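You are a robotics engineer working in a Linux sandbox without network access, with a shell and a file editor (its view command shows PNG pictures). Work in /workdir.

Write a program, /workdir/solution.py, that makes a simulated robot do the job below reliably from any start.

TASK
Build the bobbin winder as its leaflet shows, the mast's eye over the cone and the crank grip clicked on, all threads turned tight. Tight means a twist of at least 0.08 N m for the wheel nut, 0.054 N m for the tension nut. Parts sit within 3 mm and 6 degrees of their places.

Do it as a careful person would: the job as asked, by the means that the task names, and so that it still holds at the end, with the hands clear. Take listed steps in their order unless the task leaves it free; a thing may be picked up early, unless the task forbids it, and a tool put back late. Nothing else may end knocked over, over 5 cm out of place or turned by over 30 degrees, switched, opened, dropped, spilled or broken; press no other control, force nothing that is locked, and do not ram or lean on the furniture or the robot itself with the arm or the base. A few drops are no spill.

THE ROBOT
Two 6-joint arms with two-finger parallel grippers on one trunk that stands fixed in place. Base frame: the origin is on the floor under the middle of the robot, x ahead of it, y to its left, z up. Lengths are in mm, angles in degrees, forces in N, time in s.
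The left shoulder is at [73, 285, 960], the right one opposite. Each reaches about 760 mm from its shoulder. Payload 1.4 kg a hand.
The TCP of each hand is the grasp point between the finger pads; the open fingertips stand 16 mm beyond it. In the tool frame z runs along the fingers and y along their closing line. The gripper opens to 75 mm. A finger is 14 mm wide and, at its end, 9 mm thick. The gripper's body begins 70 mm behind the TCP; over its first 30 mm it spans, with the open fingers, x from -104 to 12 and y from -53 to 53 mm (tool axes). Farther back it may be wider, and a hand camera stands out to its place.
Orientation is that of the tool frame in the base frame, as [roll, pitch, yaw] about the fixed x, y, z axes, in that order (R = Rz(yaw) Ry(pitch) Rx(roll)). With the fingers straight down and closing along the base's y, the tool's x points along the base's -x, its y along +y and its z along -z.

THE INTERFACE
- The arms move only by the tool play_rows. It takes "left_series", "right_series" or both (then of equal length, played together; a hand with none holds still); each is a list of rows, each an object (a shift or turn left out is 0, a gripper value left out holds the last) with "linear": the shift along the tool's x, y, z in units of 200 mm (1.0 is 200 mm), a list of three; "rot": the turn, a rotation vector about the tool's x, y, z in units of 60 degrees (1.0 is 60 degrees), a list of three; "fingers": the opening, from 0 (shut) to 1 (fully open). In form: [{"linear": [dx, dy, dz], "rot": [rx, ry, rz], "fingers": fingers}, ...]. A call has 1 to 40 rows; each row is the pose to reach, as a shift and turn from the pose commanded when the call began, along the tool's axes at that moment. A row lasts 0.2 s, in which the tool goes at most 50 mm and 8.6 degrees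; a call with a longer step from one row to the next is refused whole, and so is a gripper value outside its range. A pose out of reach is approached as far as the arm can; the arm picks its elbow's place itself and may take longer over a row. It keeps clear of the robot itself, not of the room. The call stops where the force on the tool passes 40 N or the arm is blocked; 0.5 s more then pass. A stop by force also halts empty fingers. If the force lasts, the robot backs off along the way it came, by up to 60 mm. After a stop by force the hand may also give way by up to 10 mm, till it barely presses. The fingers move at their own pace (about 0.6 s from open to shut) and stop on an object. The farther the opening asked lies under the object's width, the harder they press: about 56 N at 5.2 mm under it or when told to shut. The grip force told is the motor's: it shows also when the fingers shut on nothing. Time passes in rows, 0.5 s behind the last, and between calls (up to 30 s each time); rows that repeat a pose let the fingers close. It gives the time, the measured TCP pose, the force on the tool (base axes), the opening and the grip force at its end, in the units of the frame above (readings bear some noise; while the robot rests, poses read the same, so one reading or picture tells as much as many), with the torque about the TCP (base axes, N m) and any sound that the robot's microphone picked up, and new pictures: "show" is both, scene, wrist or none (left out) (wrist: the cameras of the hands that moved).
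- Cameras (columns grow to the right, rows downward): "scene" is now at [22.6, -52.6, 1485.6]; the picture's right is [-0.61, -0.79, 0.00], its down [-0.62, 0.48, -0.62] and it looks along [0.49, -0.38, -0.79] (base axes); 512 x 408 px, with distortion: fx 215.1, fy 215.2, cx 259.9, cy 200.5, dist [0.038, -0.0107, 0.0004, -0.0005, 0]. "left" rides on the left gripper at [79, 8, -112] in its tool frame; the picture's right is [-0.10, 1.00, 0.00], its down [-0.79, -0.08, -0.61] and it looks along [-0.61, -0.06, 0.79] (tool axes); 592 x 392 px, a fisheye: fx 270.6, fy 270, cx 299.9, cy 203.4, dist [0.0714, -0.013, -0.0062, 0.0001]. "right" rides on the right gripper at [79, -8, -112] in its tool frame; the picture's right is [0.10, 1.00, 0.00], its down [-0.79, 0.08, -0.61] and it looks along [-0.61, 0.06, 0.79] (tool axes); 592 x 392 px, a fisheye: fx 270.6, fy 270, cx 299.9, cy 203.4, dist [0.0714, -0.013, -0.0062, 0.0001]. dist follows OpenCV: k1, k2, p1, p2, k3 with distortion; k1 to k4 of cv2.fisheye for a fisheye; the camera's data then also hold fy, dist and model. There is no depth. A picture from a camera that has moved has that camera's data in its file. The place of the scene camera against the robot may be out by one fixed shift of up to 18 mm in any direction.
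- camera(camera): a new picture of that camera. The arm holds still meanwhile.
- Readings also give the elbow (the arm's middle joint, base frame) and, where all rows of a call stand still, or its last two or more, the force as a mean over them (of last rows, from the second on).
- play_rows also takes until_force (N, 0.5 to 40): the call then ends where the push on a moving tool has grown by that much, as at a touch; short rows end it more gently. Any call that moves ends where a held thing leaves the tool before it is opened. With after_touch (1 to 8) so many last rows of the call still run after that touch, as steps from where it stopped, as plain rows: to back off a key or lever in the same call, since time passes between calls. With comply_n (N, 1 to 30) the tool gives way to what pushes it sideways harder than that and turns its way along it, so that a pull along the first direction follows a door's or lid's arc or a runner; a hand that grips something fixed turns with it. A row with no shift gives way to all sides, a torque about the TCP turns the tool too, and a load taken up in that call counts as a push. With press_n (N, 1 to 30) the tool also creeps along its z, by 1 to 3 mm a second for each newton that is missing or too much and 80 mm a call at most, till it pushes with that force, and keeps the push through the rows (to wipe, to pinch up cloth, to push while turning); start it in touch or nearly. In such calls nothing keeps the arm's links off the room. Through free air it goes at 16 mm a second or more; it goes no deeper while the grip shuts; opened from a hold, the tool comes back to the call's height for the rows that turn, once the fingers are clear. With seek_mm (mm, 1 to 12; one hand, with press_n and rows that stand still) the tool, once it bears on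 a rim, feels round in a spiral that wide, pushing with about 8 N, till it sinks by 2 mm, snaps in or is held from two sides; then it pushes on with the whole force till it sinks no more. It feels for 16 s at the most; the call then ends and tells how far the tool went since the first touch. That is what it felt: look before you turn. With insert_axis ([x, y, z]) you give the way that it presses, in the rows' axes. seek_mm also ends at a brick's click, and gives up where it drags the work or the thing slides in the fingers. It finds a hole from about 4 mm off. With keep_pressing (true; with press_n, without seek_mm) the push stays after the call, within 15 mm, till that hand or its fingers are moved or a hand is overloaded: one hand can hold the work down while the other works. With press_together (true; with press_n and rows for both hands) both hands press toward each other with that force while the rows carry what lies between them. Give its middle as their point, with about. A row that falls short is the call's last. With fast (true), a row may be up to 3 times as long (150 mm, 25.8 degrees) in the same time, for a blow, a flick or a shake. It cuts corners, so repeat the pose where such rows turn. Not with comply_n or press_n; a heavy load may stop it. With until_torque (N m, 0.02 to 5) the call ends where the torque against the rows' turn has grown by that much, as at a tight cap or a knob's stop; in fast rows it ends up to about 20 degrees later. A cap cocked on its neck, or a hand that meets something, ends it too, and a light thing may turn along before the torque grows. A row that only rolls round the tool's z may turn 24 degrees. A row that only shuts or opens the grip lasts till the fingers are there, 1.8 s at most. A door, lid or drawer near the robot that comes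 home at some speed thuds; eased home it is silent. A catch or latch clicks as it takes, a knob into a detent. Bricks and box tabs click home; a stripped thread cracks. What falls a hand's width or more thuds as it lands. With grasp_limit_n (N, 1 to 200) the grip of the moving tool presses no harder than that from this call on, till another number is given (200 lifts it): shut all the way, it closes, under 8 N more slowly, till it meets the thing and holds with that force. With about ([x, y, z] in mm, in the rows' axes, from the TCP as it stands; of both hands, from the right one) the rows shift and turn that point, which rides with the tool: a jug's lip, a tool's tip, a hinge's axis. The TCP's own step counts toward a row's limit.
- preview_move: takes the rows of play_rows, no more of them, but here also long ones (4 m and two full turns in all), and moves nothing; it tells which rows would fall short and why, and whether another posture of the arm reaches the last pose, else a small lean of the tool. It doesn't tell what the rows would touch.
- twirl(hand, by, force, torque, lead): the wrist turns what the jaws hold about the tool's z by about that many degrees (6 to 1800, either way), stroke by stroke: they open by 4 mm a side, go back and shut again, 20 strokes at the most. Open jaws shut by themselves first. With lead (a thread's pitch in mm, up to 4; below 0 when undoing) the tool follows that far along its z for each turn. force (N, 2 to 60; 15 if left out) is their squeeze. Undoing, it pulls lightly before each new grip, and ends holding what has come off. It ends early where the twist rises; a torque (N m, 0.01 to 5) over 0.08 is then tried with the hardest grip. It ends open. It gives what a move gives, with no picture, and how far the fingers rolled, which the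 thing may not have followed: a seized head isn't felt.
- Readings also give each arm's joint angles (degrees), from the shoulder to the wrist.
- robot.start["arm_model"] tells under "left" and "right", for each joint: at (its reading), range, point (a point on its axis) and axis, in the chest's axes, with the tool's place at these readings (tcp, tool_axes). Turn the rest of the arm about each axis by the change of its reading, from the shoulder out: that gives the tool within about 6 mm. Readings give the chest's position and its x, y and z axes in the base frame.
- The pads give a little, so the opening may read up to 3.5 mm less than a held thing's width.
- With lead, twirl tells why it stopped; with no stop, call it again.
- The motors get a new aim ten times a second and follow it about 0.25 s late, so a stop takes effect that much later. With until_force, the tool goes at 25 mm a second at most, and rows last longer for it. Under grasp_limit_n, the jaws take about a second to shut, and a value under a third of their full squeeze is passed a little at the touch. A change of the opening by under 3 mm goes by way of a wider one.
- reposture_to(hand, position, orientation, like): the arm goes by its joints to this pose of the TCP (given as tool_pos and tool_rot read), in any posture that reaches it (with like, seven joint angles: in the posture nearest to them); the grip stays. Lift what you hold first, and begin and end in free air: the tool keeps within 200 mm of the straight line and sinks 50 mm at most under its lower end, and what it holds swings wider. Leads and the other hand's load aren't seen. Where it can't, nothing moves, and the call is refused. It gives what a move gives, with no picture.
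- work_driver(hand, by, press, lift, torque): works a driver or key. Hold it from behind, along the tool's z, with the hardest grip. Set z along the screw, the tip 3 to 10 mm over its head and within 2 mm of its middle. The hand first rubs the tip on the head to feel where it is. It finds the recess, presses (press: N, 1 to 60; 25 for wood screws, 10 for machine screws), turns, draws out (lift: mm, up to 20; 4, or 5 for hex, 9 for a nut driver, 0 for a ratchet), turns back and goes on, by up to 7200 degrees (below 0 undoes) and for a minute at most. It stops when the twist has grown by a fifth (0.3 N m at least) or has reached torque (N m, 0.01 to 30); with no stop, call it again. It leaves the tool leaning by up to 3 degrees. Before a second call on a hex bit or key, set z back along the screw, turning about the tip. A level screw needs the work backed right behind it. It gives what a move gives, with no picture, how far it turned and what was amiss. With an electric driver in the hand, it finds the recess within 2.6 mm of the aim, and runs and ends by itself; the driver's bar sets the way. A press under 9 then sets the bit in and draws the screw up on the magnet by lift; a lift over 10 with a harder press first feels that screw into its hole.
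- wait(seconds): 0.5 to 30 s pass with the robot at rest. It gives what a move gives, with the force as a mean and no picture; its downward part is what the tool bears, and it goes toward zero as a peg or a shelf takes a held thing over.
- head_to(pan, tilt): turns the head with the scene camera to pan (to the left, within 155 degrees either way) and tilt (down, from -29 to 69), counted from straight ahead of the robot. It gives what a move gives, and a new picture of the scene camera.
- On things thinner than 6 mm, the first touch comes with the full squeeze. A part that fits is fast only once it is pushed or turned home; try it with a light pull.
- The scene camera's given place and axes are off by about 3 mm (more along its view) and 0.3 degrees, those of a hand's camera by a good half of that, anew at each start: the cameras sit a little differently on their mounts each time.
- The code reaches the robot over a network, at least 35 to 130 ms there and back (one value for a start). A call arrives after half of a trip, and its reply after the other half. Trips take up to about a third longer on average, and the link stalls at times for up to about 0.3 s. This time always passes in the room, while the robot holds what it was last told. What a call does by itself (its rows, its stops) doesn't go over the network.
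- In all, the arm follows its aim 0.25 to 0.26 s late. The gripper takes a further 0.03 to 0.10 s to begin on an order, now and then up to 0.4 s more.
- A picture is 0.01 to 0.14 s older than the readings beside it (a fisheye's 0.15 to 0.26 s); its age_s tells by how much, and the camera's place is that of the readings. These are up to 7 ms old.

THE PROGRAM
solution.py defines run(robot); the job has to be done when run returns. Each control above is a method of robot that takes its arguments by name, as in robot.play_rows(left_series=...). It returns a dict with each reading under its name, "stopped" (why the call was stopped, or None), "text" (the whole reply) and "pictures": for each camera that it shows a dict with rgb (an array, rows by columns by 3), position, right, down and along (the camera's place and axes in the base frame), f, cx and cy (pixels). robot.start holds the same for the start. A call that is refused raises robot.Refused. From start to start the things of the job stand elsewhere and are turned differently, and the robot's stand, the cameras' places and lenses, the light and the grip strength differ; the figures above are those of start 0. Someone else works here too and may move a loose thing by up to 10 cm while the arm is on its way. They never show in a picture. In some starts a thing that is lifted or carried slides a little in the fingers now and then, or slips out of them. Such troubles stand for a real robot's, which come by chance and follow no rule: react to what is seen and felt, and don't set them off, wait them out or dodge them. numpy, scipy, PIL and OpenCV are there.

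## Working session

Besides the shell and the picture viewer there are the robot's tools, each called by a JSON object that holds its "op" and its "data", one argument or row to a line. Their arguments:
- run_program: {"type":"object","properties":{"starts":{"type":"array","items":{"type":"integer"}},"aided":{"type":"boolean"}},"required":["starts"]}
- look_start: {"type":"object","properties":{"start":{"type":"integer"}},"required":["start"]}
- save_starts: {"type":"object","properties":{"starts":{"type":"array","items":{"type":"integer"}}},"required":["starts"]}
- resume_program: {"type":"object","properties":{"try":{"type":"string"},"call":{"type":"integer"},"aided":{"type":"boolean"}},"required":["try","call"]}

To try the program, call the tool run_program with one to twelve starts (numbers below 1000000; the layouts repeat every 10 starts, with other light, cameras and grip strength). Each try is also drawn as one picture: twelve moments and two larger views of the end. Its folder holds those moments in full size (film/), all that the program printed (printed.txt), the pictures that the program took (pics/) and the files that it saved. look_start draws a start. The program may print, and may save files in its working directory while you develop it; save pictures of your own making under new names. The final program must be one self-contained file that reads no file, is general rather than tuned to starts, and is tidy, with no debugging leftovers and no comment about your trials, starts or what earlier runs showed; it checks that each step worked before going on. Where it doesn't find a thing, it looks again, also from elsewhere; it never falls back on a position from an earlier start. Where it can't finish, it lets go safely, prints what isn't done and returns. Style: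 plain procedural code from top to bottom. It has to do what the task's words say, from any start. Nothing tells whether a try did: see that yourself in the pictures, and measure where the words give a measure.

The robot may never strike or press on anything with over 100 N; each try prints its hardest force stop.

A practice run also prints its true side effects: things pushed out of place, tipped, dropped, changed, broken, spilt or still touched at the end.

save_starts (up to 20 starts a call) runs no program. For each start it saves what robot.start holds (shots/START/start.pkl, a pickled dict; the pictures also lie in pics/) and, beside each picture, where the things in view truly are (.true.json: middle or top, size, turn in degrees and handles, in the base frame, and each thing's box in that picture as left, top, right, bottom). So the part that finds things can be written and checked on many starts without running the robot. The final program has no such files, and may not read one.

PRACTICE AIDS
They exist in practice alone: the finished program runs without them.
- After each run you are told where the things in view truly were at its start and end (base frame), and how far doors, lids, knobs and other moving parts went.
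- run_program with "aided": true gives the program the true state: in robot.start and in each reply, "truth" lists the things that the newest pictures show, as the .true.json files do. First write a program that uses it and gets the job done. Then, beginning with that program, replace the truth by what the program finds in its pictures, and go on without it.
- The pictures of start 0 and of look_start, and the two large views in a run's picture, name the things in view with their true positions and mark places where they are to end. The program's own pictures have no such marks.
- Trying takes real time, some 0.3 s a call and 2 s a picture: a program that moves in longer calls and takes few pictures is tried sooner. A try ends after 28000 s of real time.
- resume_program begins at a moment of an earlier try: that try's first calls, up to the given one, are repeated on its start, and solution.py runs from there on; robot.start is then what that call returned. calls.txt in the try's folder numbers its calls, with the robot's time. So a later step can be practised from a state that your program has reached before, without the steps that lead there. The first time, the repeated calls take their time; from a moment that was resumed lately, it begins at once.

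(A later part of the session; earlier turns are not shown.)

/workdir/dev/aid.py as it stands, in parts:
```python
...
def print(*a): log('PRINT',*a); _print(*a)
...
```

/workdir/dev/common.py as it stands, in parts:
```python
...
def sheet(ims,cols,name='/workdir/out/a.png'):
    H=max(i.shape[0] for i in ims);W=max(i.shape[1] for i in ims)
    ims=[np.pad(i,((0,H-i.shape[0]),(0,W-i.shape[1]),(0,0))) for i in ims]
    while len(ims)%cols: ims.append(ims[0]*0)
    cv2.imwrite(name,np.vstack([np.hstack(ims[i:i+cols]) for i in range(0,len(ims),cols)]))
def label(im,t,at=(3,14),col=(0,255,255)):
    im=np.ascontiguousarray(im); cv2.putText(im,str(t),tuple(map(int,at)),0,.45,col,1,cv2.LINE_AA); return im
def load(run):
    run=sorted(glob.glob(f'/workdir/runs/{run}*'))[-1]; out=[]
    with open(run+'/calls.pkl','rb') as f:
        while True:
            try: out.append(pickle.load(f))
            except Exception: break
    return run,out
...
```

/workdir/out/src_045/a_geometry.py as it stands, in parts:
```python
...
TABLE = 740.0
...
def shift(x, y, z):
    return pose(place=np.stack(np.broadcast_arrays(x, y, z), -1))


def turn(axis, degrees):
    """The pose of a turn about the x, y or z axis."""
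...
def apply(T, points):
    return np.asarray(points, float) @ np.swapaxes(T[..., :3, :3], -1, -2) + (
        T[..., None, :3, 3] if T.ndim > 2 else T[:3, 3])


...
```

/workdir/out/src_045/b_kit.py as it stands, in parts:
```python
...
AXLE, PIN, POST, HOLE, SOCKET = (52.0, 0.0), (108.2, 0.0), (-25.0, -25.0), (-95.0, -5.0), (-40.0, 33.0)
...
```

{"op": "run_program", "data": {
  "starts": [260,261,262,263,264,265,266,267,268,269]
}}

```text
start 260: the program ran to its end; ended at 1537 s after 782 calls; force stops 0; side effects: none; picture: runs/045_start260/film.png
truly, at the start (base frame, mm): winder base middle [572.0, -241.0, 772.0], turned -82.0 degrees; thrust washer middle [402.0, -104.0, 755.0], turned -80.0 degrees; drive wheel middle [468.0, -608.0, 753.0], turned 116.0 degrees; winder spindle middle [496.0, -476.0, 758.0], turned 66.0 degrees; rubber tyre middle [407.0, -299.0, 744.0], turned -126.0 degrees; plastic bobbin middle [342.0, -234.0, 746.0], turned -16.0 degrees; tension disc middle [412.0, -163.0, 755.0], turned -80.0 degrees; tension disc middle [422.0, -222.0, 755.0], turned -80.0 degrees; tension spring middle [383.0, -387.0, 748.0], turned 47.0 degrees; cone rod middle [589.0, -444.0, 788.0], turned -81.0 degrees; cone seat middle [356.0, -513.0, 754.0], turned 75.0 degrees; winding cone middle [280.0, -401.0, 788.0], turned 39.0 degrees; thread mast middle [524.0, -548.0, 748.0], turned 77.0 degrees; wheel nut middle [424.0, -436.0, 745.0], turned 25.0 degrees; crank grip middle [459.0, -349.0, 757.0], turned 119.0 degrees; tension nut middle [296.0, -256.0, 745.0], turned -93.0 degrees
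truly, at the end (base frame, mm): winder base middle [572.0, -241.0, 772.0], turned -82.0 degrees; drive wheel middle [579.0, -292.0, 778.0], turned -139.0 degrees; winder spindle middle [587.0, -348.0, 779.0], turned 21.0 degrees; rubber tyre middle [587.0, -347.0, 769.0], turned 159.0 degrees; plastic bobbin middle [587.0, -347.0, 788.0], turned -49.0 degrees; tension disc middle [543.0, -219.0, 780.0], turned -81.0 degrees; tension disc middle [543.0, -220.0, 775.0], turned -31.0 degrees; tension spring middle [542.0, -219.0, 790.0], turned 86.0 degrees; cone seat middle [552.0, -148.0, 774.0], turned 161.0 degrees; winding cone middle [552.0, -148.0, 812.0], turned 107.0 degrees; thread mast middle [572.0, -170.0, 824.0], turned -82.0 degrees; wheel nut middle [579.0, -293.0, 797.0], turned -82.0 degrees; crank grip middle [558.0, -268.0, 792.0], turned 88.0 degrees; tension nut middle [543.0, -220.0, 803.0], turned 44.0 degrees; rivet post middle [340.0, 150.0, 752.0], turned -90.0 degrees; rivet post middle [340.0, 102.0, 752.0], turned -90.0 degrees
Trying the seat again: the seat didn't go on

start 261: the program ran to its end; ended at 2193 s after 1067 calls; force stops 0; side effects: none; picture: runs/045_start261/film.png
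truly, at the start (base frame, mm): winder base middle [465.0, 166.0, 772.0], turned -33.0 degrees; thrust washer middle [266.0, 175.0, 755.0], turned -42.0 degrees; drive wheel middle [453.0, -85.0, 753.0], turned 125.0 degrees; winder spindle middle [250.0, 81.0, 758.0], turned 180.0 degrees; rubber tyre middle [396.0, 36.0, 744.0], turned -114.0 degrees; plastic bobbin middle [206.0, 208.0, 746.0], turned 58.0 degrees; tension disc middle [311.0, 135.0, 755.0], turned -42.0 degrees; tension disc middle [355.0, 95.0, 755.0], turned -42.0 degrees; tension spring middle [320.0, -62.0, 748.0], turned -120.0 degrees; cone rod middle [642.0, -20.0, 788.0], turned -44.0 degrees; cone seat middle [618.0, -129.0, 754.0], turned 120.0 degrees; winding cone middle [496.0, -254.0, 788.0], turned 149.0 degrees; thread mast middle [513.0, -150.0, 765.0], turned 40.0 degrees; wheel nut middle [368.0, -47.0, 745.0], turned 169.0 degrees; crank grip middle [211.0, 11.0, 757.0], turned -85.0 degrees; tension nut middle [292.0, -10.0, 745.0], turned 162.0 degrees
truly, at the end (base frame, mm): winder base middle [465.0, 166.0, 772.0], turned -33.0 degrees; drive wheel middle [508.0, 137.0, 778.0], turned -159.0 degrees; winder spindle middle [555.0, 107.0, 779.0], turned -141.0 degrees; rubber tyre middle [555.0, 107.0, 769.0], turned -111.0 degrees; plastic bobbin middle [554.0, 107.0, 788.0], turned -131.0 degrees; tension disc middle [431.0, 159.0, 780.0], turned -53.0 degrees; tension disc middle [430.0, 159.0, 775.0], turned -13.0 degrees; tension spring middle [431.0, 160.0, 790.0], turned -81.0 degrees; cone seat middle [382.0, 214.0, 774.0], turned -170.0 degrees; winding cone middle [383.0, 214.0, 812.0], turned -162.0 degrees; thread mast middle [412.0, 214.0, 824.0], turned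 -33.0 degrees; wheel nut middle [508.0, 137.0, 797.0], turned 55.0 degrees; crank grip middle [497.0, 167.0, 792.0], turned -164.0 degrees; tension nut middle [430.0, 159.0, 803.0], turned -1.0 degrees; strap ring middle [202.0, 336.0, 755.0], turned -45.0 degrees; ring saddle middle [163.0, 297.0, 757.0], turned -45.0 degrees
Trying the crank grip again: the crank grip didn't go on
Trying the crank grip again: the crank grip didn't go on
Trying the crank grip again: the crank grip isn't where it was
Trying the crank grip again: the crank grip isn't where it was

start 262: the program ran to its end; ended at 1449 s after 750 calls; force stops 0; side effects: none; picture: runs/045_start262/film.png
truly, at the start (base frame, mm): winder base middle [544.0, 168.0, 772.0], turned 141.0 degrees; thrust washer middle [368.0, 122.0, 755.0], turned -43.0 degrees; drive wheel middle [632.0, -73.0, 753.0], turned -133.0 degrees; winder spindle middle [456.0, -102.0, 758.0], turned -34.0 degrees; rubber tyre middle [388.0, -8.0, 744.0], turned -118.0 degrees; plastic bobbin middle [293.0, 42.0, 746.0], turned 127.0 degrees; tension disc middle [411.0, 81.0, 755.0], turned -43.0 degrees; tension disc middle [455.0, 39.0, 755.0], turned -43.0 degrees; tension spring middle [475.0, 104.0, 748.0], turned 170.0 degrees; cone rod middle [690.0, 64.0, 788.0], turned -41.0 degrees; cone seat middle [540.0, -34.0, 754.0], turned 119.0 degrees; winding cone middle [526.0, -196.0, 788.0], turned 33.0 degrees; thread mast middle [692.0, -200.0, 748.0], turned 101.0 degrees; wheel nut middle [445.0, -36.0, 745.0], turned -64.0 degrees; crank grip middle [335.0, 221.0, 757.0], turned 14.0 degrees; tension nut middle [658.0, -183.0, 745.0], turned -73.0 degrees
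truly, at the end (base frame, mm): winder base middle [544.0, 168.0, 772.0], turned 141.0 degrees; drive wheel middle [504.0, 202.0, 778.0], turned -43.0 degrees; winder spindle middle [461.0, 237.0, 779.0], turned -28.0 degrees; rubber tyre middle [460.0, 237.0, 769.0], turned -123.0 degrees; plastic bobbin middle [461.0, 237.0, 788.0], turned 142.0 degrees; tension disc middle [580.0, 172.0, 780.0], turned -8.0 degrees; tension disc middle [580.0, 172.0, 775.0], turned -47.0 degrees; tension spring middle [579.0, 173.0, 790.0], turned -175.0 degrees; cone seat middle [622.0, 113.0, 774.0], turned 155.0 degrees; winding cone middle [623.0, 113.0, 812.0], turned 76.0 degrees; thread mast middle [591.0, 115.0, 825.0], turned 140.0 degrees; wheel nut middle [504.0, 201.0, 797.0], turned 167.0 degrees; crank grip middle [483.0, 178.0, 792.0], turned 70.0 degrees; tension nut middle [580.0, 172.0, 803.0], turned 172.0 degrees; ring saddle middle [205.0, 325.0, 757.0], turned -45.0 degrees; ring saddle middle [269.0, 262.0, 757.0], turned -45.0 degrees

start 263: the program ran to its end; ended at 2025 s after 1029 calls; force stops 0; side effects: none; picture: runs/045_start263/film.png
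truly, at the start (base frame, mm): winder base middle [487.0, -197.0, 772.0], turned -90.0 degrees; thrust washer middle [340.0, -14.0, 755.0], turned -81.0 degrees; drive wheel middle [343.0, -314.0, 753.0], turned -98.0 degrees; winder spindle middle [208.0, -16.0, 758.0], turned 98.0 degrees; rubber tyre middle [215.0, -149.0, 744.0], turned 131.0 degrees; plastic bobbin middle [262.0, -315.0, 746.0], turned 50.0 degrees; tension disc middle [349.0, -73.0, 755.0], turned -81.0 degrees; tension disc middle [358.0, -133.0, 755.0], turned -81.0 degrees; tension spring middle [247.0, -240.0, 748.0], turned 157.0 degrees; cone rod middle [490.0, -403.0, 788.0], turned -89.0 degrees; cone seat middle [313.0, -211.0, 754.0], turned 174.0 degrees; winding cone middle [288.0, -473.0, 788.0], turned 137.0 degrees; thread mast middle [428.0, -465.0, 748.0], turned -136.0 degrees; wheel nut middle [352.0, 73.0, 745.0], turned -74.0 degrees; crank grip middle [474.0, -4.0, 757.0], turned 34.0 degrees; tension nut middle [213.0, -345.0, 745.0], turned 145.0 degrees
truly, at the end (base frame, mm): winder base middle [486.0, -197.0, 772.0], turned -90.0 degrees; drive wheel middle [486.0, -249.0, 778.0], turned -134.0 degrees; winder spindle middle [486.0, -305.0, 779.0], turned -158.0 degrees; rubber tyre middle [486.0, -305.0, 769.0], turned 16.0 degrees; plastic bobbin middle [486.0, -305.0, 788.0], turned 62.0 degrees; tension disc middle [461.0, -172.0, 775.0], turned -80.0 degrees; tension disc middle [461.0, -172.0, 780.0], turned -140.0 degrees; tension spring middle [462.0, -171.0, 790.0], turned -85.0 degrees; cone seat middle [482.0, -101.0, 774.0], turned 165.0 degrees; winding cone middle [483.0, -103.0, 812.0], turned -132.0 degrees; thread mast middle [498.0, -128.0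, 825.0], turned -90.0 degrees; wheel nut middle [486.0, -249.0, 797.0], turned 108.0 degrees; crank grip middle [463.0, -227.0, 792.0], turned -47.0 degrees; tension nut middle [461.0, -172.0, 803.0], turned 4.0 degrees; rivet post middle [240.0, 250.0, 752.0], turned -90.0 degrees; dome nut middle [300.0, 250.0, 746.0], turned -90.0 degrees
Trying the spindle again: the spindle didn't go on
Trying the spindle again: the spindle didn't go on
Trying the mast again: the right arm was stopped: stopped in row 24 (right hand): the held thing left the tool; the commanded pose is now the measured one

start 264: the program ran to its end; ended at 1405 s after 754 calls; force stops 0; side effects: none; picture: runs/045_start264/film.png
truly, at the start (base frame, mm): winder base middle [552.0, 203.0, 772.0], turned -48.0 degrees; thrust washer middle [338.0, 206.0, 755.0], turned -45.0 degrees; drive wheel middle [575.0, -41.0, 753.0], turned 77.0 degrees; winder spindle middle [356.0, 59.0, 758.0], turned -127.0 degrees; rubber tyre middle [393.0, 295.0, 744.0], turned -150.0 degrees; plastic bobbin middle [313.0, 82.0, 746.0], turned 162.0 degrees; tension disc middle [380.0, 163.0, 755.0], turned -45.0 degrees; tension disc middle [423.0, 121.0, 755.0], turned -45.0 degrees; tension spring middle [551.0, -161.0, 748.0], turned -141.0 degrees; cone rod middle [681.0, 81.0, 788.0], turned -39.0 degrees; cone seat middle [497.0, 51.0, 754.0], turned 132.0 degrees; winding cone middle [619.0, -138.0, 788.0], turned 131.0 degrees; thread mast middle [664.0, -70.0, 749.0], turned 81.0 degrees; wheel nut middle [258.0, 188.0, 745.0], turned 70.0 degrees; crank grip middle [430.0, 194.0, 757.0], turned -174.0 degrees; tension nut middle [663.0, 16.0, 745.0], turned -163.0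 degrees
truly, at the end (base frame, mm): winder base middle [552.0, 203.0, 772.0], turned -48.0 degrees; drive wheel middle [586.0, 164.0, 778.0], turned 176.0 degrees; winder spindle middle [624.0, 122.0, 779.0], turned -108.0 degrees; rubber tyre middle [624.0, 122.0, 769.0], turned 168.0 degrees; plastic bobbin middle [624.0, 123.0, 788.0], turned -160.0 degrees; tension disc middle [516.0, 205.0, 780.0], turned -47.0 degrees; tension disc middle [517.0, 205.0, 775.0], turned -19.0 degrees; tension spring middle [515.0, 205.0, 790.0], turned -123.0 degrees; cone seat middle [485.0, 269.0, 774.0], turned 160.0 degrees; winding cone middle [485.0, 269.0, 812.0], turned 170.0 degrees; thread mast middle [515.0, 262.0, 825.0], turned -48.0 degrees; wheel nut middle [587.0, 164.0, 797.0], turned -7.0 degrees; crank grip middle [589.0, 196.0, 792.0], turned -116.0 degrees; tension nut middle [516.0, 204.0, 803.0], turned 50.0 degrees; ring saddle middle [233.0, 368.0, 757.0], turned -45.0 degrees; dome nut middle [208.0, 287.0, 746.0], turned -45.0 degrees

start 265: the program ran to its end; ended at 2316 s after 1118 calls; force stops 0; side effects: none; picture: runs/045_start265/film.png
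truly, at the start (base frame, mm): winder base middle [486.0, 178.0, 772.0], turned -45.0 degrees; thrust washer middle [280.0, 213.0, 755.0], turned -74.0 degrees; drive wheel middle [529.0, -59.0, 753.0], turned -41.0 degrees; winder spindle middle [549.0, 242.0, 758.0], turned -138.0 degrees; rubber tyre middle [686.0, -59.0, 744.0], turned -55.0 degrees; plastic bobbin middle [629.0, -114.0, 746.0], turned 37.0 degrees; tension disc middle [297.0, 156.0, 755.0], turned -74.0 degrees; tension disc middle [314.0, 98.0, 755.0], turned -74.0 degrees; tension spring middle [470.0, 10.0, 748.0], turned -104.0 degrees; cone seat middle [257.0, 35.0, 754.0], turned 22.0 degrees; winding cone middle [518.0, -224.0, 788.0], turned -180.0 degrees; thread mast middle [716.0, 6.0, 759.0], turned -5.0 degrees; wheel nut middle [377.0, 33.0, 745.0], turned 78.0 degrees; crank grip middle [333.0, -16.0, 757.0], turned -59.0 degrees; tension nut middle [506.0, 44.0, 745.0], turned -64.0 degrees; disc board middle [297.0, 156.0, 746.0], turned -74.0 degrees
truly, at the end (base frame, mm): winder base middle [486.0, 178.0, 772.0], turned -45.0 degrees; drive wheel middle [522.0, 141.0, 778.0], turned -138.0 degrees; winder spindle middle [562.0, 101.0, 779.0], turned -147.0 degrees; rubber tyre middle [562.0, 101.0, 769.0], turned -34.0 degrees; plastic bobbin middle [562.0, 101.0, 788.0], turned 75.0 degrees; tension disc middle [451.0, 179.0, 775.0], turned -34.0 degrees; tension disc middle [451.0, 179.0, 780.0], turned -34.0 degrees; tension spring middle [451.0, 179.0, 790.0], turned -82.0 degrees; cone seat middle [416.0, 243.0, 774.0], turned 64.0 degrees; winding cone middle [416.0, 243.0, 812.0], turned -123.0 degrees; thread mast middle [446.0, 238.0, 825.0], turned -47.0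 degrees; wheel nut middle [523.0, 141.0, 797.0], turned -57.0 degrees; crank grip middle [501.0, 165.0, 792.0], turned -47.0 degrees; tension nut middle [451.0, 178.0, 803.0], turned 178.0 degrees; ring saddle middle [198.0, 332.0, 757.0], turned -45.0 degrees; strap ring middle [237.0, 371.0, 755.0], turned -45.0 degrees
Trying the mast again: no hand can bring the mast to its place
Trying the mast again: the mast isn't where it was
Trying the mast again: the mast was not found
Trying the mast again: the mast was not found

start 266: the program ran to its end; ended at 1867 s after 948 calls; force stops 0; side effects: none; picture: runs/045_start266/film.png
truly, at the start (base frame, mm): winder base middle [432.0, 217.0, 772.0], turned -50.0 degrees; thrust washer middle [252.0, 123.0, 755.0], turned -81.0 degrees; drive wheel middle [531.0, -44.0, 753.0], turned 117.0 degrees; winder spindle middle [371.0, -124.0, 758.0], turned -7.0 degrees; rubber tyre middle [249.0, 266.0, 744.0], turned -25.0 degrees; plastic bobbin middle [344.0, -71.0, 746.0], turned 146.0 degrees; tension disc middle [262.0, 64.0, 755.0], turned -81.0 degrees; tension disc middle [271.0, 5.0, 755.0], turned -81.0 degrees; tension spring middle [433.0, -165.0, 748.0], turned 29.0 degrees; cone rod middle [584.0, 90.0, 788.0], turned -46.0 degrees; cone seat middle [701.0, -28.0, 754.0], turned -160.0 degrees; winding cone middle [534.0, -212.0, 788.0], turned 8.0 degrees; thread mast middle [680.0, -105.0, 750.0], turned -49.0 degrees; wheel nut middle [438.0, 75.0, 745.0], turned -21.0 degrees; crank grip middle [366.0, 145.0, 757.0], turned 0.0 degrees; tension nut middle [411.0, -38.0, 745.0], turned -139.0 degrees
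truly, at the end (base frame, mm): winder base middle [432.0, 217.0, 772.0], turned -50.0 degrees; drive wheel middle [465.0, 177.0, 778.0], turned -149.0 degrees; winder spindle middle [501.0, 135.0, 779.0], turned 2.0 degrees; rubber tyre middle [501.0, 135.0, 769.0], turned 12.0 degrees; plastic bobbin middle [501.0, 135.0, 788.0], turned 173.0 degrees; tension disc middle [397.0, 220.0, 775.0], turned -30.0 degrees; tension disc middle [396.0, 220.0, 780.0], turned -21.0 degrees; tension spring middle [397.0, 220.0, 790.0], turned 64.0 degrees; cone seat middle [367.0, 285.0, 774.0], turned -92.0 degrees; winding cone middle [366.0, 285.0, 812.0], turned 84.0 degrees; thread mast middle [395.0, 278.0, 824.0], turned -50.0 degrees; wheel nut middle [465.0, 177.0, 797.0], turned -90.0 degrees; crank grip middle [449.0, 205.0, 792.0], turned -24.0 degrees; tension nut middle [396.0, 220.0, 803.0], turned 54.0 degrees; strap ring middle [202.0, 336.0, 755.0], turned -45.0 degrees; ring saddle middle [163.0, 297.0, 757.0], turned -45.0 degrees
Trying the mast again: no hand can bring the mast to its place
Trying the mast again: the fingers missed the mast
Trying the mast again: the mast isn't where it was

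start 267: the program ran to its end; ended at 1413 s after 756 calls; force stops 0; side effects: none; picture: runs/045_start267/film.png
truly, at the start (base frame, mm): winder base middle [522.0, -210.0, 772.0], turned 72.0 degrees; thrust washer middle [390.0, -170.0, 755.0], turned -90.0 degrees; drive wheel middle [421.0, -620.0, 753.0], turned -175.0 degrees; winder spindle middle [270.0, -196.0, 758.0], turned 98.0 degrees; rubber tyre middle [356.0, -527.0, 744.0], turned -84.0 degrees; plastic bobbin middle [364.0, -92.0, 746.0], turned 90.0 degrees; tension disc middle [390.0, -230.0, 755.0], turned -90.0 degrees; tension disc middle [390.0, -290.0, 755.0], turned -90.0 degrees; tension spring middle [507.0, -611.0, 748.0], turned 75.0 degrees; cone rod middle [577.0, -500.0, 788.0], turned -94.0 degrees; cone seat middle [365.0, -367.0, 754.0], turned -65.0 degrees; winding cone middle [504.0, -404.0, 788.0], turned -48.0 degrees; thread mast middle [366.0, -508.0, 748.0], turned -156.0 degrees; wheel nut middle [318.0, -102.0, 745.0], turned -124.0 degrees; crank grip middle [329.0, -197.0, 757.0], turned 177.0 degrees; tension nut middle [440.0, -412.0, 745.0], turned 163.0 degrees
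truly, at the end (base frame, mm): winder base middle [522.0, -209.0, 772.0], turned 72.0 degrees; drive wheel middle [538.0, -160.0, 778.0], turned -61.0 degrees; winder spindle middle [555.0, -106.0, 779.0], turned 101.0 degrees; rubber tyre middle [554.0, -107.0, 769.0], turned -33.0 degrees; plastic bobbin middle [555.0, -107.0, 788.0], turned 84.0 degrees; tension disc middle [538.0, -241.0, 780.0], turned -68.0 degrees; cone seat middle [497.0, -301.0, 774.0], turned -52.0 degrees; winding cone middle [497.0, -301.0, 812.0], turned -26.0 degrees; thread mast middle [489.0, -273.0, 824.0], turned 72.0 degrees; wheel nut middle [538.0, -160.0, 797.0], turned 79.0 degrees; crank grip middle [510.0, -176.0, 792.0], turned -168.0 degrees; tension nut middle [538.0, -241.0, 803.0], turned -1.0 degrees; disc board middle [390.0, -230.0, 746.0], turned -90.0 degrees; stiffener strip middle [435.0, 325.0, 754.0], turned -90.0 degrees; rivet post middle [290.0, 100.0, 752.0], turned -90.0 degrees; dome nut middle [350.0, 100.0, 746.0], turned -90.0 degrees
Trying the wheel again: the right arm was stopped: stopped in row 9 (right hand): the held thing left the tool; the commanded pose is now the measured one

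start 268: the program ran to its end; ended at 1494 s after 781 calls; force stops 0; side effects: none; picture: runs/045_start268/film.png
truly, at the start (base frame, mm): winder base middle [523.0, 52.0, 772.0], turned -35.0 degrees; thrust washer middle [325.0, 85.0, 755.0], turned -45.0 degrees; drive wheel middle [540.0, -182.0, 753.0], turned -48.0 degrees; winder spindle middle [264.0, 121.0, 758.0], turned 173.0 degrees; rubber tyre middle [302.0, -31.0, 744.0], turned 124.0 degrees; plastic bobbin middle [523.0, -289.0, 746.0], turned -155.0 degrees; tension disc middle [368.0, 42.0, 755.0], turned -45.0 degrees; tension disc middle [410.0, 0.0, 755.0], turned -45.0 degrees; tension spring middle [347.0, -106.0, 748.0], turned -52.0 degrees; cone rod middle [696.0, -54.0, 788.0], turned -59.0 degrees; cone seat middle [426.0, 216.0, 754.0], turned 157.0 degrees; winding cone middle [583.0, -265.0, 788.0], turned -67.0 degrees; thread mast middle [655.0, -100.0, 764.0], turned 22.0 degrees; wheel nut middle [393.0, -123.0, 745.0], turned -121.0 degrees; crank grip middle [472.0, -73.0, 757.0], turned 88.0 degrees; tension nut middle [291.0, 176.0, 745.0], turned 112.0 degrees
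truly, at the end (base frame, mm): winder base middle [523.0, 51.0, 772.0], turned -35.0 degrees; drive wheel middle [565.0, 21.0, 778.0], turned -64.0 degrees; winder spindle middle [611.0, -11.0, 779.0], turned -139.0 degrees; rubber tyre middle [611.0, -11.0, 769.0], turned 145.0 degrees; plastic bobbin middle [611.0, -11.0, 788.0], turned -126.0 degrees; tension disc middle [488.0, 46.0, 780.0], turned -56.0 degrees; cone seat middle [442.0, 102.0, 774.0], turned 148.0 degrees; winding cone middle [441.0, 101.0, 812.0], turned -27.0 degrees; thread mast middle [473.0, 102.0, 825.0], turned -35.0 degrees; wheel nut middle [565.0, 21.0, 797.0], turned 86.0 degrees; crank grip middle [536.0, 7.0, 792.0], turned 87.0 degrees; tension nut middle [488.0, 45.0, 803.0], turned -66.0 degrees; strap ring middle [209.0, 329.0, 755.0], turned -45.0 degrees; ring saddle middle [170.0, 290.0, 757.0], turned -45.0 degrees; strap ring middle [272.0, 265.0, 755.0], turned -45.0 degrees; leather washer middle [244.0, 364.0, 755.0], turned -45.0 degrees

start 269: the program ran to its end; ended at 2347 s after 1176 calls; force stops 0; side effects: none; picture: runs/045_start269/film.png
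truly, at the start (base frame, mm): winder base middle [563.0, 168.0, 772.0], turned 135.0 degrees; thrust washer middle [337.0, 119.0, 755.0], turned -36.0 degrees; drive wheel middle [642.0, -180.0, 753.0], turned -144.0 degrees; winder spindle middle [519.0, 50.0, 758.0], turned -122.0 degrees; rubber tyre middle [389.0, 216.0, 744.0], turned -160.0 degrees; plastic bobbin middle [544.0, -93.0, 746.0], turned -173.0 degrees; tension disc middle [385.0, 83.0, 755.0], turned -36.0 degrees; tension disc middle [434.0, 48.0, 755.0], turned -36.0 degrees; tension spring middle [612.0, -29.0, 748.0], turned -113.0 degrees; cone rod middle [663.0, 25.0, 789.0], turned -50.0 degrees; cone seat middle [487.0, -10.0, 754.0], turned 117.0 degrees; winding cone middle [489.0, -120.0, 788.0], turned 81.0 degrees; thread mast middle [734.0, -23.0, 765.0], turned 39.0 degrees; wheel nut middle [424.0, 150.0, 745.0], turned -14.0 degrees; crank grip middle [274.0, 219.0, 757.0], turned -55.0 degrees; tension nut middle [325.0, 12.0, 745.0], turned -144.0 degrees
truly, at the end (base frame, mm): winder base middle [563.0, 168.0, 772.0], turned 135.0 degrees; drive wheel middle [527.0, 205.0, 778.0], turned -45.0 degrees; winder spindle middle [487.0, 244.0, 779.0], turned -136.0 degrees; rubber tyre middle [487.0, 245.0, 769.0], turned 157.0 degrees; plastic bobbin middle [486.0, 244.0, 788.0], turned -115.0 degrees; tension disc middle [599.0, 168.0, 775.0], turned -15.0 degrees; tension disc middle [598.0, 169.0, 780.0], turned -24.0 degrees; tension spring middle [600.0, 168.0, 790.0], turned -82.0 degrees; cone seat middle [635.0, 105.0, 774.0], turned 152.0 degrees; winding cone middle [635.0, 105.0, 812.0], turned 112.0 degrees; thread mast middle [605.0, 110.0, 824.0], turned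 135.0 degrees; wheel nut middle [526.0, 205.0, 797.0], turned -156.0 degrees; crank grip middle [504.0, 182.0, 792.0], turned 46.0 degrees; tension nut middle [599.0, 168.0, 803.0], turned 47.0 degrees; ring saddle middle [233.0, 297.0, 757.0], turned -45.0 degrees; strap ring middle [272.0, 336.0, 755.0], turned -45.0 degrees
Trying the seat again: the seat didn't go on
Trying the mast again: something holds the left arm back
```

```bash
cd /workdir; cmp solution.py out/solution_045.py && echo same; cat dev/t35.py; echo ----; cat dev/t34.py; for s in 267 268; do ls runs/045_start$s/pics | tail -6; done; for s in 260 261 262 263 264 265 266 267 268 269; do echo $s; tail -3 runs/045_start$s/printed.txt; done
```

```text
same
exec(open('/workdir/dev/common.py').read())
import json
ims=[]
for s,b,n,k in ((249,(563,168,135),130,10),(247,(522,-210,72),110,5)):
    B=shift(*b[:2],TABLE)@turn('z',b[2]); best=[]
    for f in sorted(glob.glob(f'runs/041_start{s}/pics/*.json'),key=lambda f:int(os.path.basename(f).split('_')[0]))[-2*n//2:]:
        j=json.load(open(f))
        if 'scene' in f: continue
        R=np.array([j['right'],j['down'],j['along']]); v=apply(B,(*POST,45))+(15,15,0)-j['position']; c=R@v
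        if c[2]<60: continue
        uv=cv2.fisheye.projectPoints(c.reshape(1,1,3),np.zeros(3),np.zeros(3),np.array([[j['f'],0,j['cx']],[0,j['fy'],j['cy']],[0,0,1.]]),np.array(j['dist'],float))[0].ravel()
        if 50<uv[0]<540 and 35<uv[1]<200 and norm(v)<260: best.append((f,uv,norm(v)))
    for i in np.linspace(0,len(best)-1,k).astype(int):
        f,uv,dist=best[i]; h=50*270/dist; sc=150/h
        im=cv2.warpAffine(cv2.imread(f[:-5]+'.png'),np.array([[sc,0,150-sc*uv[0]],[0,sc,150-sc*uv[1]]]),(300,300),flags=cv2.INTER_CUBIC)
        ims.append(label((255*(im[::-1,::-1]/255.)**.8).astype(np.uint8),f'{s} {os.path.basename(f)[:-5]}'))
sheet(ims,5,'/workdir/out/b.png')
----
exec(open('/workdir/dev/common.py').read())
import json
# base x,y,yaw | wheel | spindle | tyre | bobbin | upper disc | seat | cone | mast x,y,yaw | wheel nut | grip | tension nut | wheel yaw
D={240:[(571,-241,-82),(578,-292),(586,-348),(586,-348),(586,-347),(543,-220),(553,-148),(552,-149),(573,-170,-82),(579,-292),(557,-268),(543,-220)],
241:[(465,166,-33),(508,137),(555,107),(555,107),(555,106),(431,159),(382,215),(383,214),(412,214,-33),(508,137),(480,152),(430,159)],
242:[(544,168,141),(504,201),(460,236),(460,237),(460,237),(580,172),(622,113),(621,114),(592,115,141),(504,201),(482,177),(579,172)],
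243:[(486,-197,-90),(487,-249),(486,-305),(485,-305),(486,-304),(461,-172),(482,-102),(482,-103),(497,-127,-90),(486,-249),(455,-245),(461,-172)],
244:[(552,202,-48),(586,164),(624,123),(624,123),(625,123),(516,204),(485,269),(485,269),(514,262,-49),(587,164),(596,194),(516,204)],
245:[(486,178,-45),(523,141),(562,102),(562,102),(563,102),(451,178),(416,243),(416,243),(444,236,-45),(523,141),(529,173),(451,179)],
246:[(432,217,-50),(466,177),(502,135),(502,135),(501,135),(397,220),(367,287),(367,285),(396,279,-50),(466,177),(450,205),(397,220)],
247:[(522,-210,72),(538,-161),(555,-107),(555,-107),(555,-107),(538,-241),(498,-302),(497,-301),(489,-273,72),(538,-160),(506,-160),(538,-241)],
248:[(523,51,-35),(565,21),(611,-11),(611,-11),(610,-11),(488,46),(443,102),(442,102),(472,101,-35),(566,21),(537,7),(488,45)],
249:[(563,168,135),(526,205),(487,244),(486,244),(487,244),(598,168),(633,104),(635,104),(604,109,135),(527,204),(503,183),(599,168)]}
want=[AXLE,PIN,PIN,PIN,POST,HOLE,HOLE,np.add(SOCKET,(-29,-20.5)),AXLE,None,POST]
print('start wheel spindle tyre bobbin disc seat cone mast wnut grip tnut | mast turn')
ims=[]
for s,d in D.items():
    B=shift(*d[0][:2],TABLE)@turn('z',d[0][2]); P=[apply(inv(B),(*p[:2],0))[:2] for p in d[1:]]
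    print(s,np.array([norm(p-w) if w is not None else abs(norm(p-AXLE)-32) for p,w in zip(P,want)]).round(1),d[8][2]-d[0][2])
    best=[]
    for f in sorted(glob.glob(f'runs/041_start{s}/pics/*.json'),key=lambda f:int(os.path.basename(f).split('_')[0]))[-40:]:
        j=json.load(open(f))
        if 'scene' in f: continue
        R=np.array([j['right'],j['down'],j['along']]); v=apply(B,(*POST,45))+(15,15,0)-j['position']; c=R@v
        if c[2]<60: continue
        uv=cv2.fisheye.projectPoints(c.reshape(1,1,3),np.zeros(3),np.zeros(3),np.array([[j['f'],0,j['cx']],[0,j['fy'],j['cy']],[0,0,1.]]),np.array(j['dist'],float))[0].ravel()
        slope=np.degrees(np.arcsin(-v[2]/norm(v)))
        if 60<uv[0]<530 and 55<uv[1]<175: best.append((norm(v)+3*abs(slope-30),f,uv,norm(v)))
    _,f,uv,dist=min(best,key=lambda b:b[0]); h=62*270/dist; sc=150/h
    im=cv2.warpAffine(cv2.imread(f[:-5]+'.png'),np.array([[sc,0,150-sc*uv[0]],[0,sc,150-sc*uv[1]]]),(300,300),flags=cv2.INTER_CUBIC)
    ims.append(label((255*(im[::-1,::-1]/255.)**.7).astype(np.uint8),f'{s} {os.path.basename(f)[:-5]}'))
sheet(ims,5)
806_left.json
806_left.png
810_right.json
810_right.png
815_right.json
815_right.png
829_left.json
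829_left.png
833_right.json
833_right.png
838_left.json
838_left.png
260
Trying the seat again: the seat didn't go on
261
Trying the crank grip again: the crank grip didn't go on
Trying the crank grip again: the crank grip isn't where it was
Trying the crank grip again: the crank grip isn't where it was
262
263
Trying the spindle again: the spindle didn't go on
Trying the spindle again: the spindle didn't go on
Trying the mast again: the right arm was stopped: stopped in row 24 (right hand): the held thing left the tool; the commanded pose is now the measured one
264
265
Trying the mast again: the mast isn't where it was
Trying the mast again: the mast was not found
Trying the mast again: the mast was not found
266
Trying the mast again: no hand can bring the mast to its place
Trying the mast again: the fingers missed the mast
Trying the mast again: the mast isn't where it was
267
Trying the wheel again: the right arm was stopped: stopped in row 9 (right hand): the held thing left the tool; the commanded pose is now the measured one
268
269
Trying the seat again: the seat didn't go on
Trying the mast again: something holds the left arm back
```

```bash
cd /workdir; cat > dev/t36.py <<'E'
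exec(open('/workdir/dev/common.py').read())
import json
D={260:[(572,-241,-82),(579,-292),(587,-348),(587,-347),(587,-347),(543,-219),(552,-148),(552,-148),(572,-170,-82),(579,-293),(558,-268),(543,-220)],
261:[(465,166,-33),(508,137),(555,107),(555,107),(554,107),(431,159),(382,214),(383,214),(412,214,-33),(508,137),(497,167),(430,159)],
262:[(544,168,141),(504,202),(461,237),(460,237),(461,237),(580,172),(622,113),(623,113),(591,115,140),(504,201),(483,178),(580,172)],
263:[(486,-197,-90),(486,-249),(486,-305),(486,-305),(486,-305),(461,-172),(482,-101),(483,-103),(498,-128,-90),(486,-249),(463,-227),(461,-172)],
264:[(552,203,-48),(586,164),(624,122),(624,122),(624,123),(516,205),(485,269),(485,269),(515,262,-48),(587,164),(589,196),(516,204)],
265:[(486,178,-45),(522,141),(562,101),(562,101),(562,101),(451,179),(416,243),(416,243),(446,238,-47),(523,141),(501,165),(451,178)],
266:[(432,217,-50),(465,177),(501,135),(501,135),(501,135),(396,220),(367,285),(366,285),(395,278,-50),(465,177),(449,205),(396,220)],
267:[(522,-209,72),(538,-160),(555,-106),(554,-107),(555,-107),(538,-241),(497,-301),(497,-301),(489,-273,72),(538,-160),(510,-176),(538,-241)],
268:[(523,51,-35),(565,21),(611,-11),(611,-11),(611,-11),(488,46),(442,102),(441,101),(473,102,-35),(565,21),(536,7),(488,45)],
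269:[(563,168,135),(527,205),(487,244),(487,245),(486,244),(598,169),(635,105),(635,105),(605,110,135),(526,205),(504,182),(599,168)]}
want=[AXLE,PIN,PIN,PIN,POST,HOLE,HOLE,np.add(SOCKET,(-29,-20.5)),AXLE,None,POST]
print('start wheel spindle tyre bobbin disc seat cone mast wnut grip tnut | mast turn')
for s,d in D.items():
    B=shift(*d[0][:2],TABLE)@turn('z',d[0][2]); P=[apply(inv(B),(*p[:2],0))[:2] for p in d[1:]]
    print(s,np.array([norm(p-w) if w is not None else abs(norm(p-AXLE)-32) for p,w in zip(P,want)]).round(1),d[8][2]-d[0][2], P[7].round(1))
ims=[]
for s in (267,268):
    b=D[s][0]
    B=shift(*b[:2],TABLE)@turn('z',b[2]); best=[]
    for f in sorted(glob.glob(f'runs/045_start{s}/pics/*.json'),key=lambda f:int(os.path.basename(f).split('_')[0]))[-110:]:
        j=json.load(open(f))
        if 'scene' in f: continue
        R=np.array([j['right'],j['down'],j['along']]); v=apply(B,(*POST,45))+(15,15,0)-j['position']; c=R@v
        if c[2]<60: continue
        uv=cv2.fisheye.projectPoints(c.reshape(1,1,3),np.zeros(3),np.zeros(3),np.array([[j['f'],0,j['cx']],[0,j['fy'],j['cy']],[0,0,1.]]),np.array(j['dist'],float))[0].ravel()
        if 50<uv[0]<540 and 35<uv[1]<200 and norm(v)<260: best.append((f,uv,norm(v)))
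    for i in np.linspace(0,len(best)-1,10).astype(int):
        f,uv,dist=best[i]; h=50*270/dist; sc=150/h
        im=cv2.warpAffine(cv2.imread(f[:-5]+'.png'),np.array([[sc,0,150-sc*uv[0]],[0,sc,150-sc*uv[1]]]),(300,300),flags=cv2.INTER_CUBIC)
        ims.append(label((255*(im[::-1,::-1]/255.)**.8).astype(np.uint8),f'{s} {os.path.basename(f)[:-5]}'))
sheet(ims,5,'/workdir/out/b.png')
E
timeout 60 python dev/t36.py; for s in 263 267 269 265; do echo $s; grep -ciE "thud" runs/045_start$s/calls.txt; grep -n -B1 -A2 -iE "left the tool|thud" runs/045_start$s/calls.txt | cut -c1-200 | head -8; done
```

```text
start wheel spindle tyre bobbin disc seat cone mast wnut grip tnut | mast turn
260 [0.5 0.2 1.1 1.1 1.1 1.9 1.9 2.9 0.6 0.4 0.8] 0 [-70.3   9.9]
261 [0.9 0.7 0.7 1.7 0.7 0.8 0.6 1.9 0.9 0.5 0.5] 0 [-70.6  11.4]
262 [1.3 1.4 0.9 1.4 0.9 1.4 2.2 1.3 0.5 1.3 0.9] -1 [-69.9  11.6]
263 [0.  0.2 0.2 0.2 0.  1.4 2.2 0.5 0.  0.2 0. ] 0 [-69.  12.]
264 [0.9 0.7 0.7 0.6 0.7 1.3 1.3 0.7 0.4 0.3 1.1] 0 [-68.6  12. ]
265 [0.8 0.7 0.7 0.7 1.1 1.5 1.5 2.4 0.3 0.2 0.4] -2 [-70.7  14.1]
266 [0.5 1.  1.  1.  0.8 1.6 1.9 2.2 0.5 0.3 0.8] 0 [-70.5  10.9]
267 [0.5 0.4 1.7 1.  0.5 0.4 0.4 2.2 0.5 0.5 0.5] 0 [-71.1  11.6]
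268 [0.6 0.6 0.6 0.6 1.2 0.7 1.4 1.3 0.6 0.8 0.2] 0 [-70.2  13.1]
269 [0.8 0.7 0.7 0.7 1.1 1.4 1.4 2.1 0.3 0.2 0.6] 0 [-70.7  11.3]
263
0
267
0
269
0
265
0
```

View /workdir/out/b.png

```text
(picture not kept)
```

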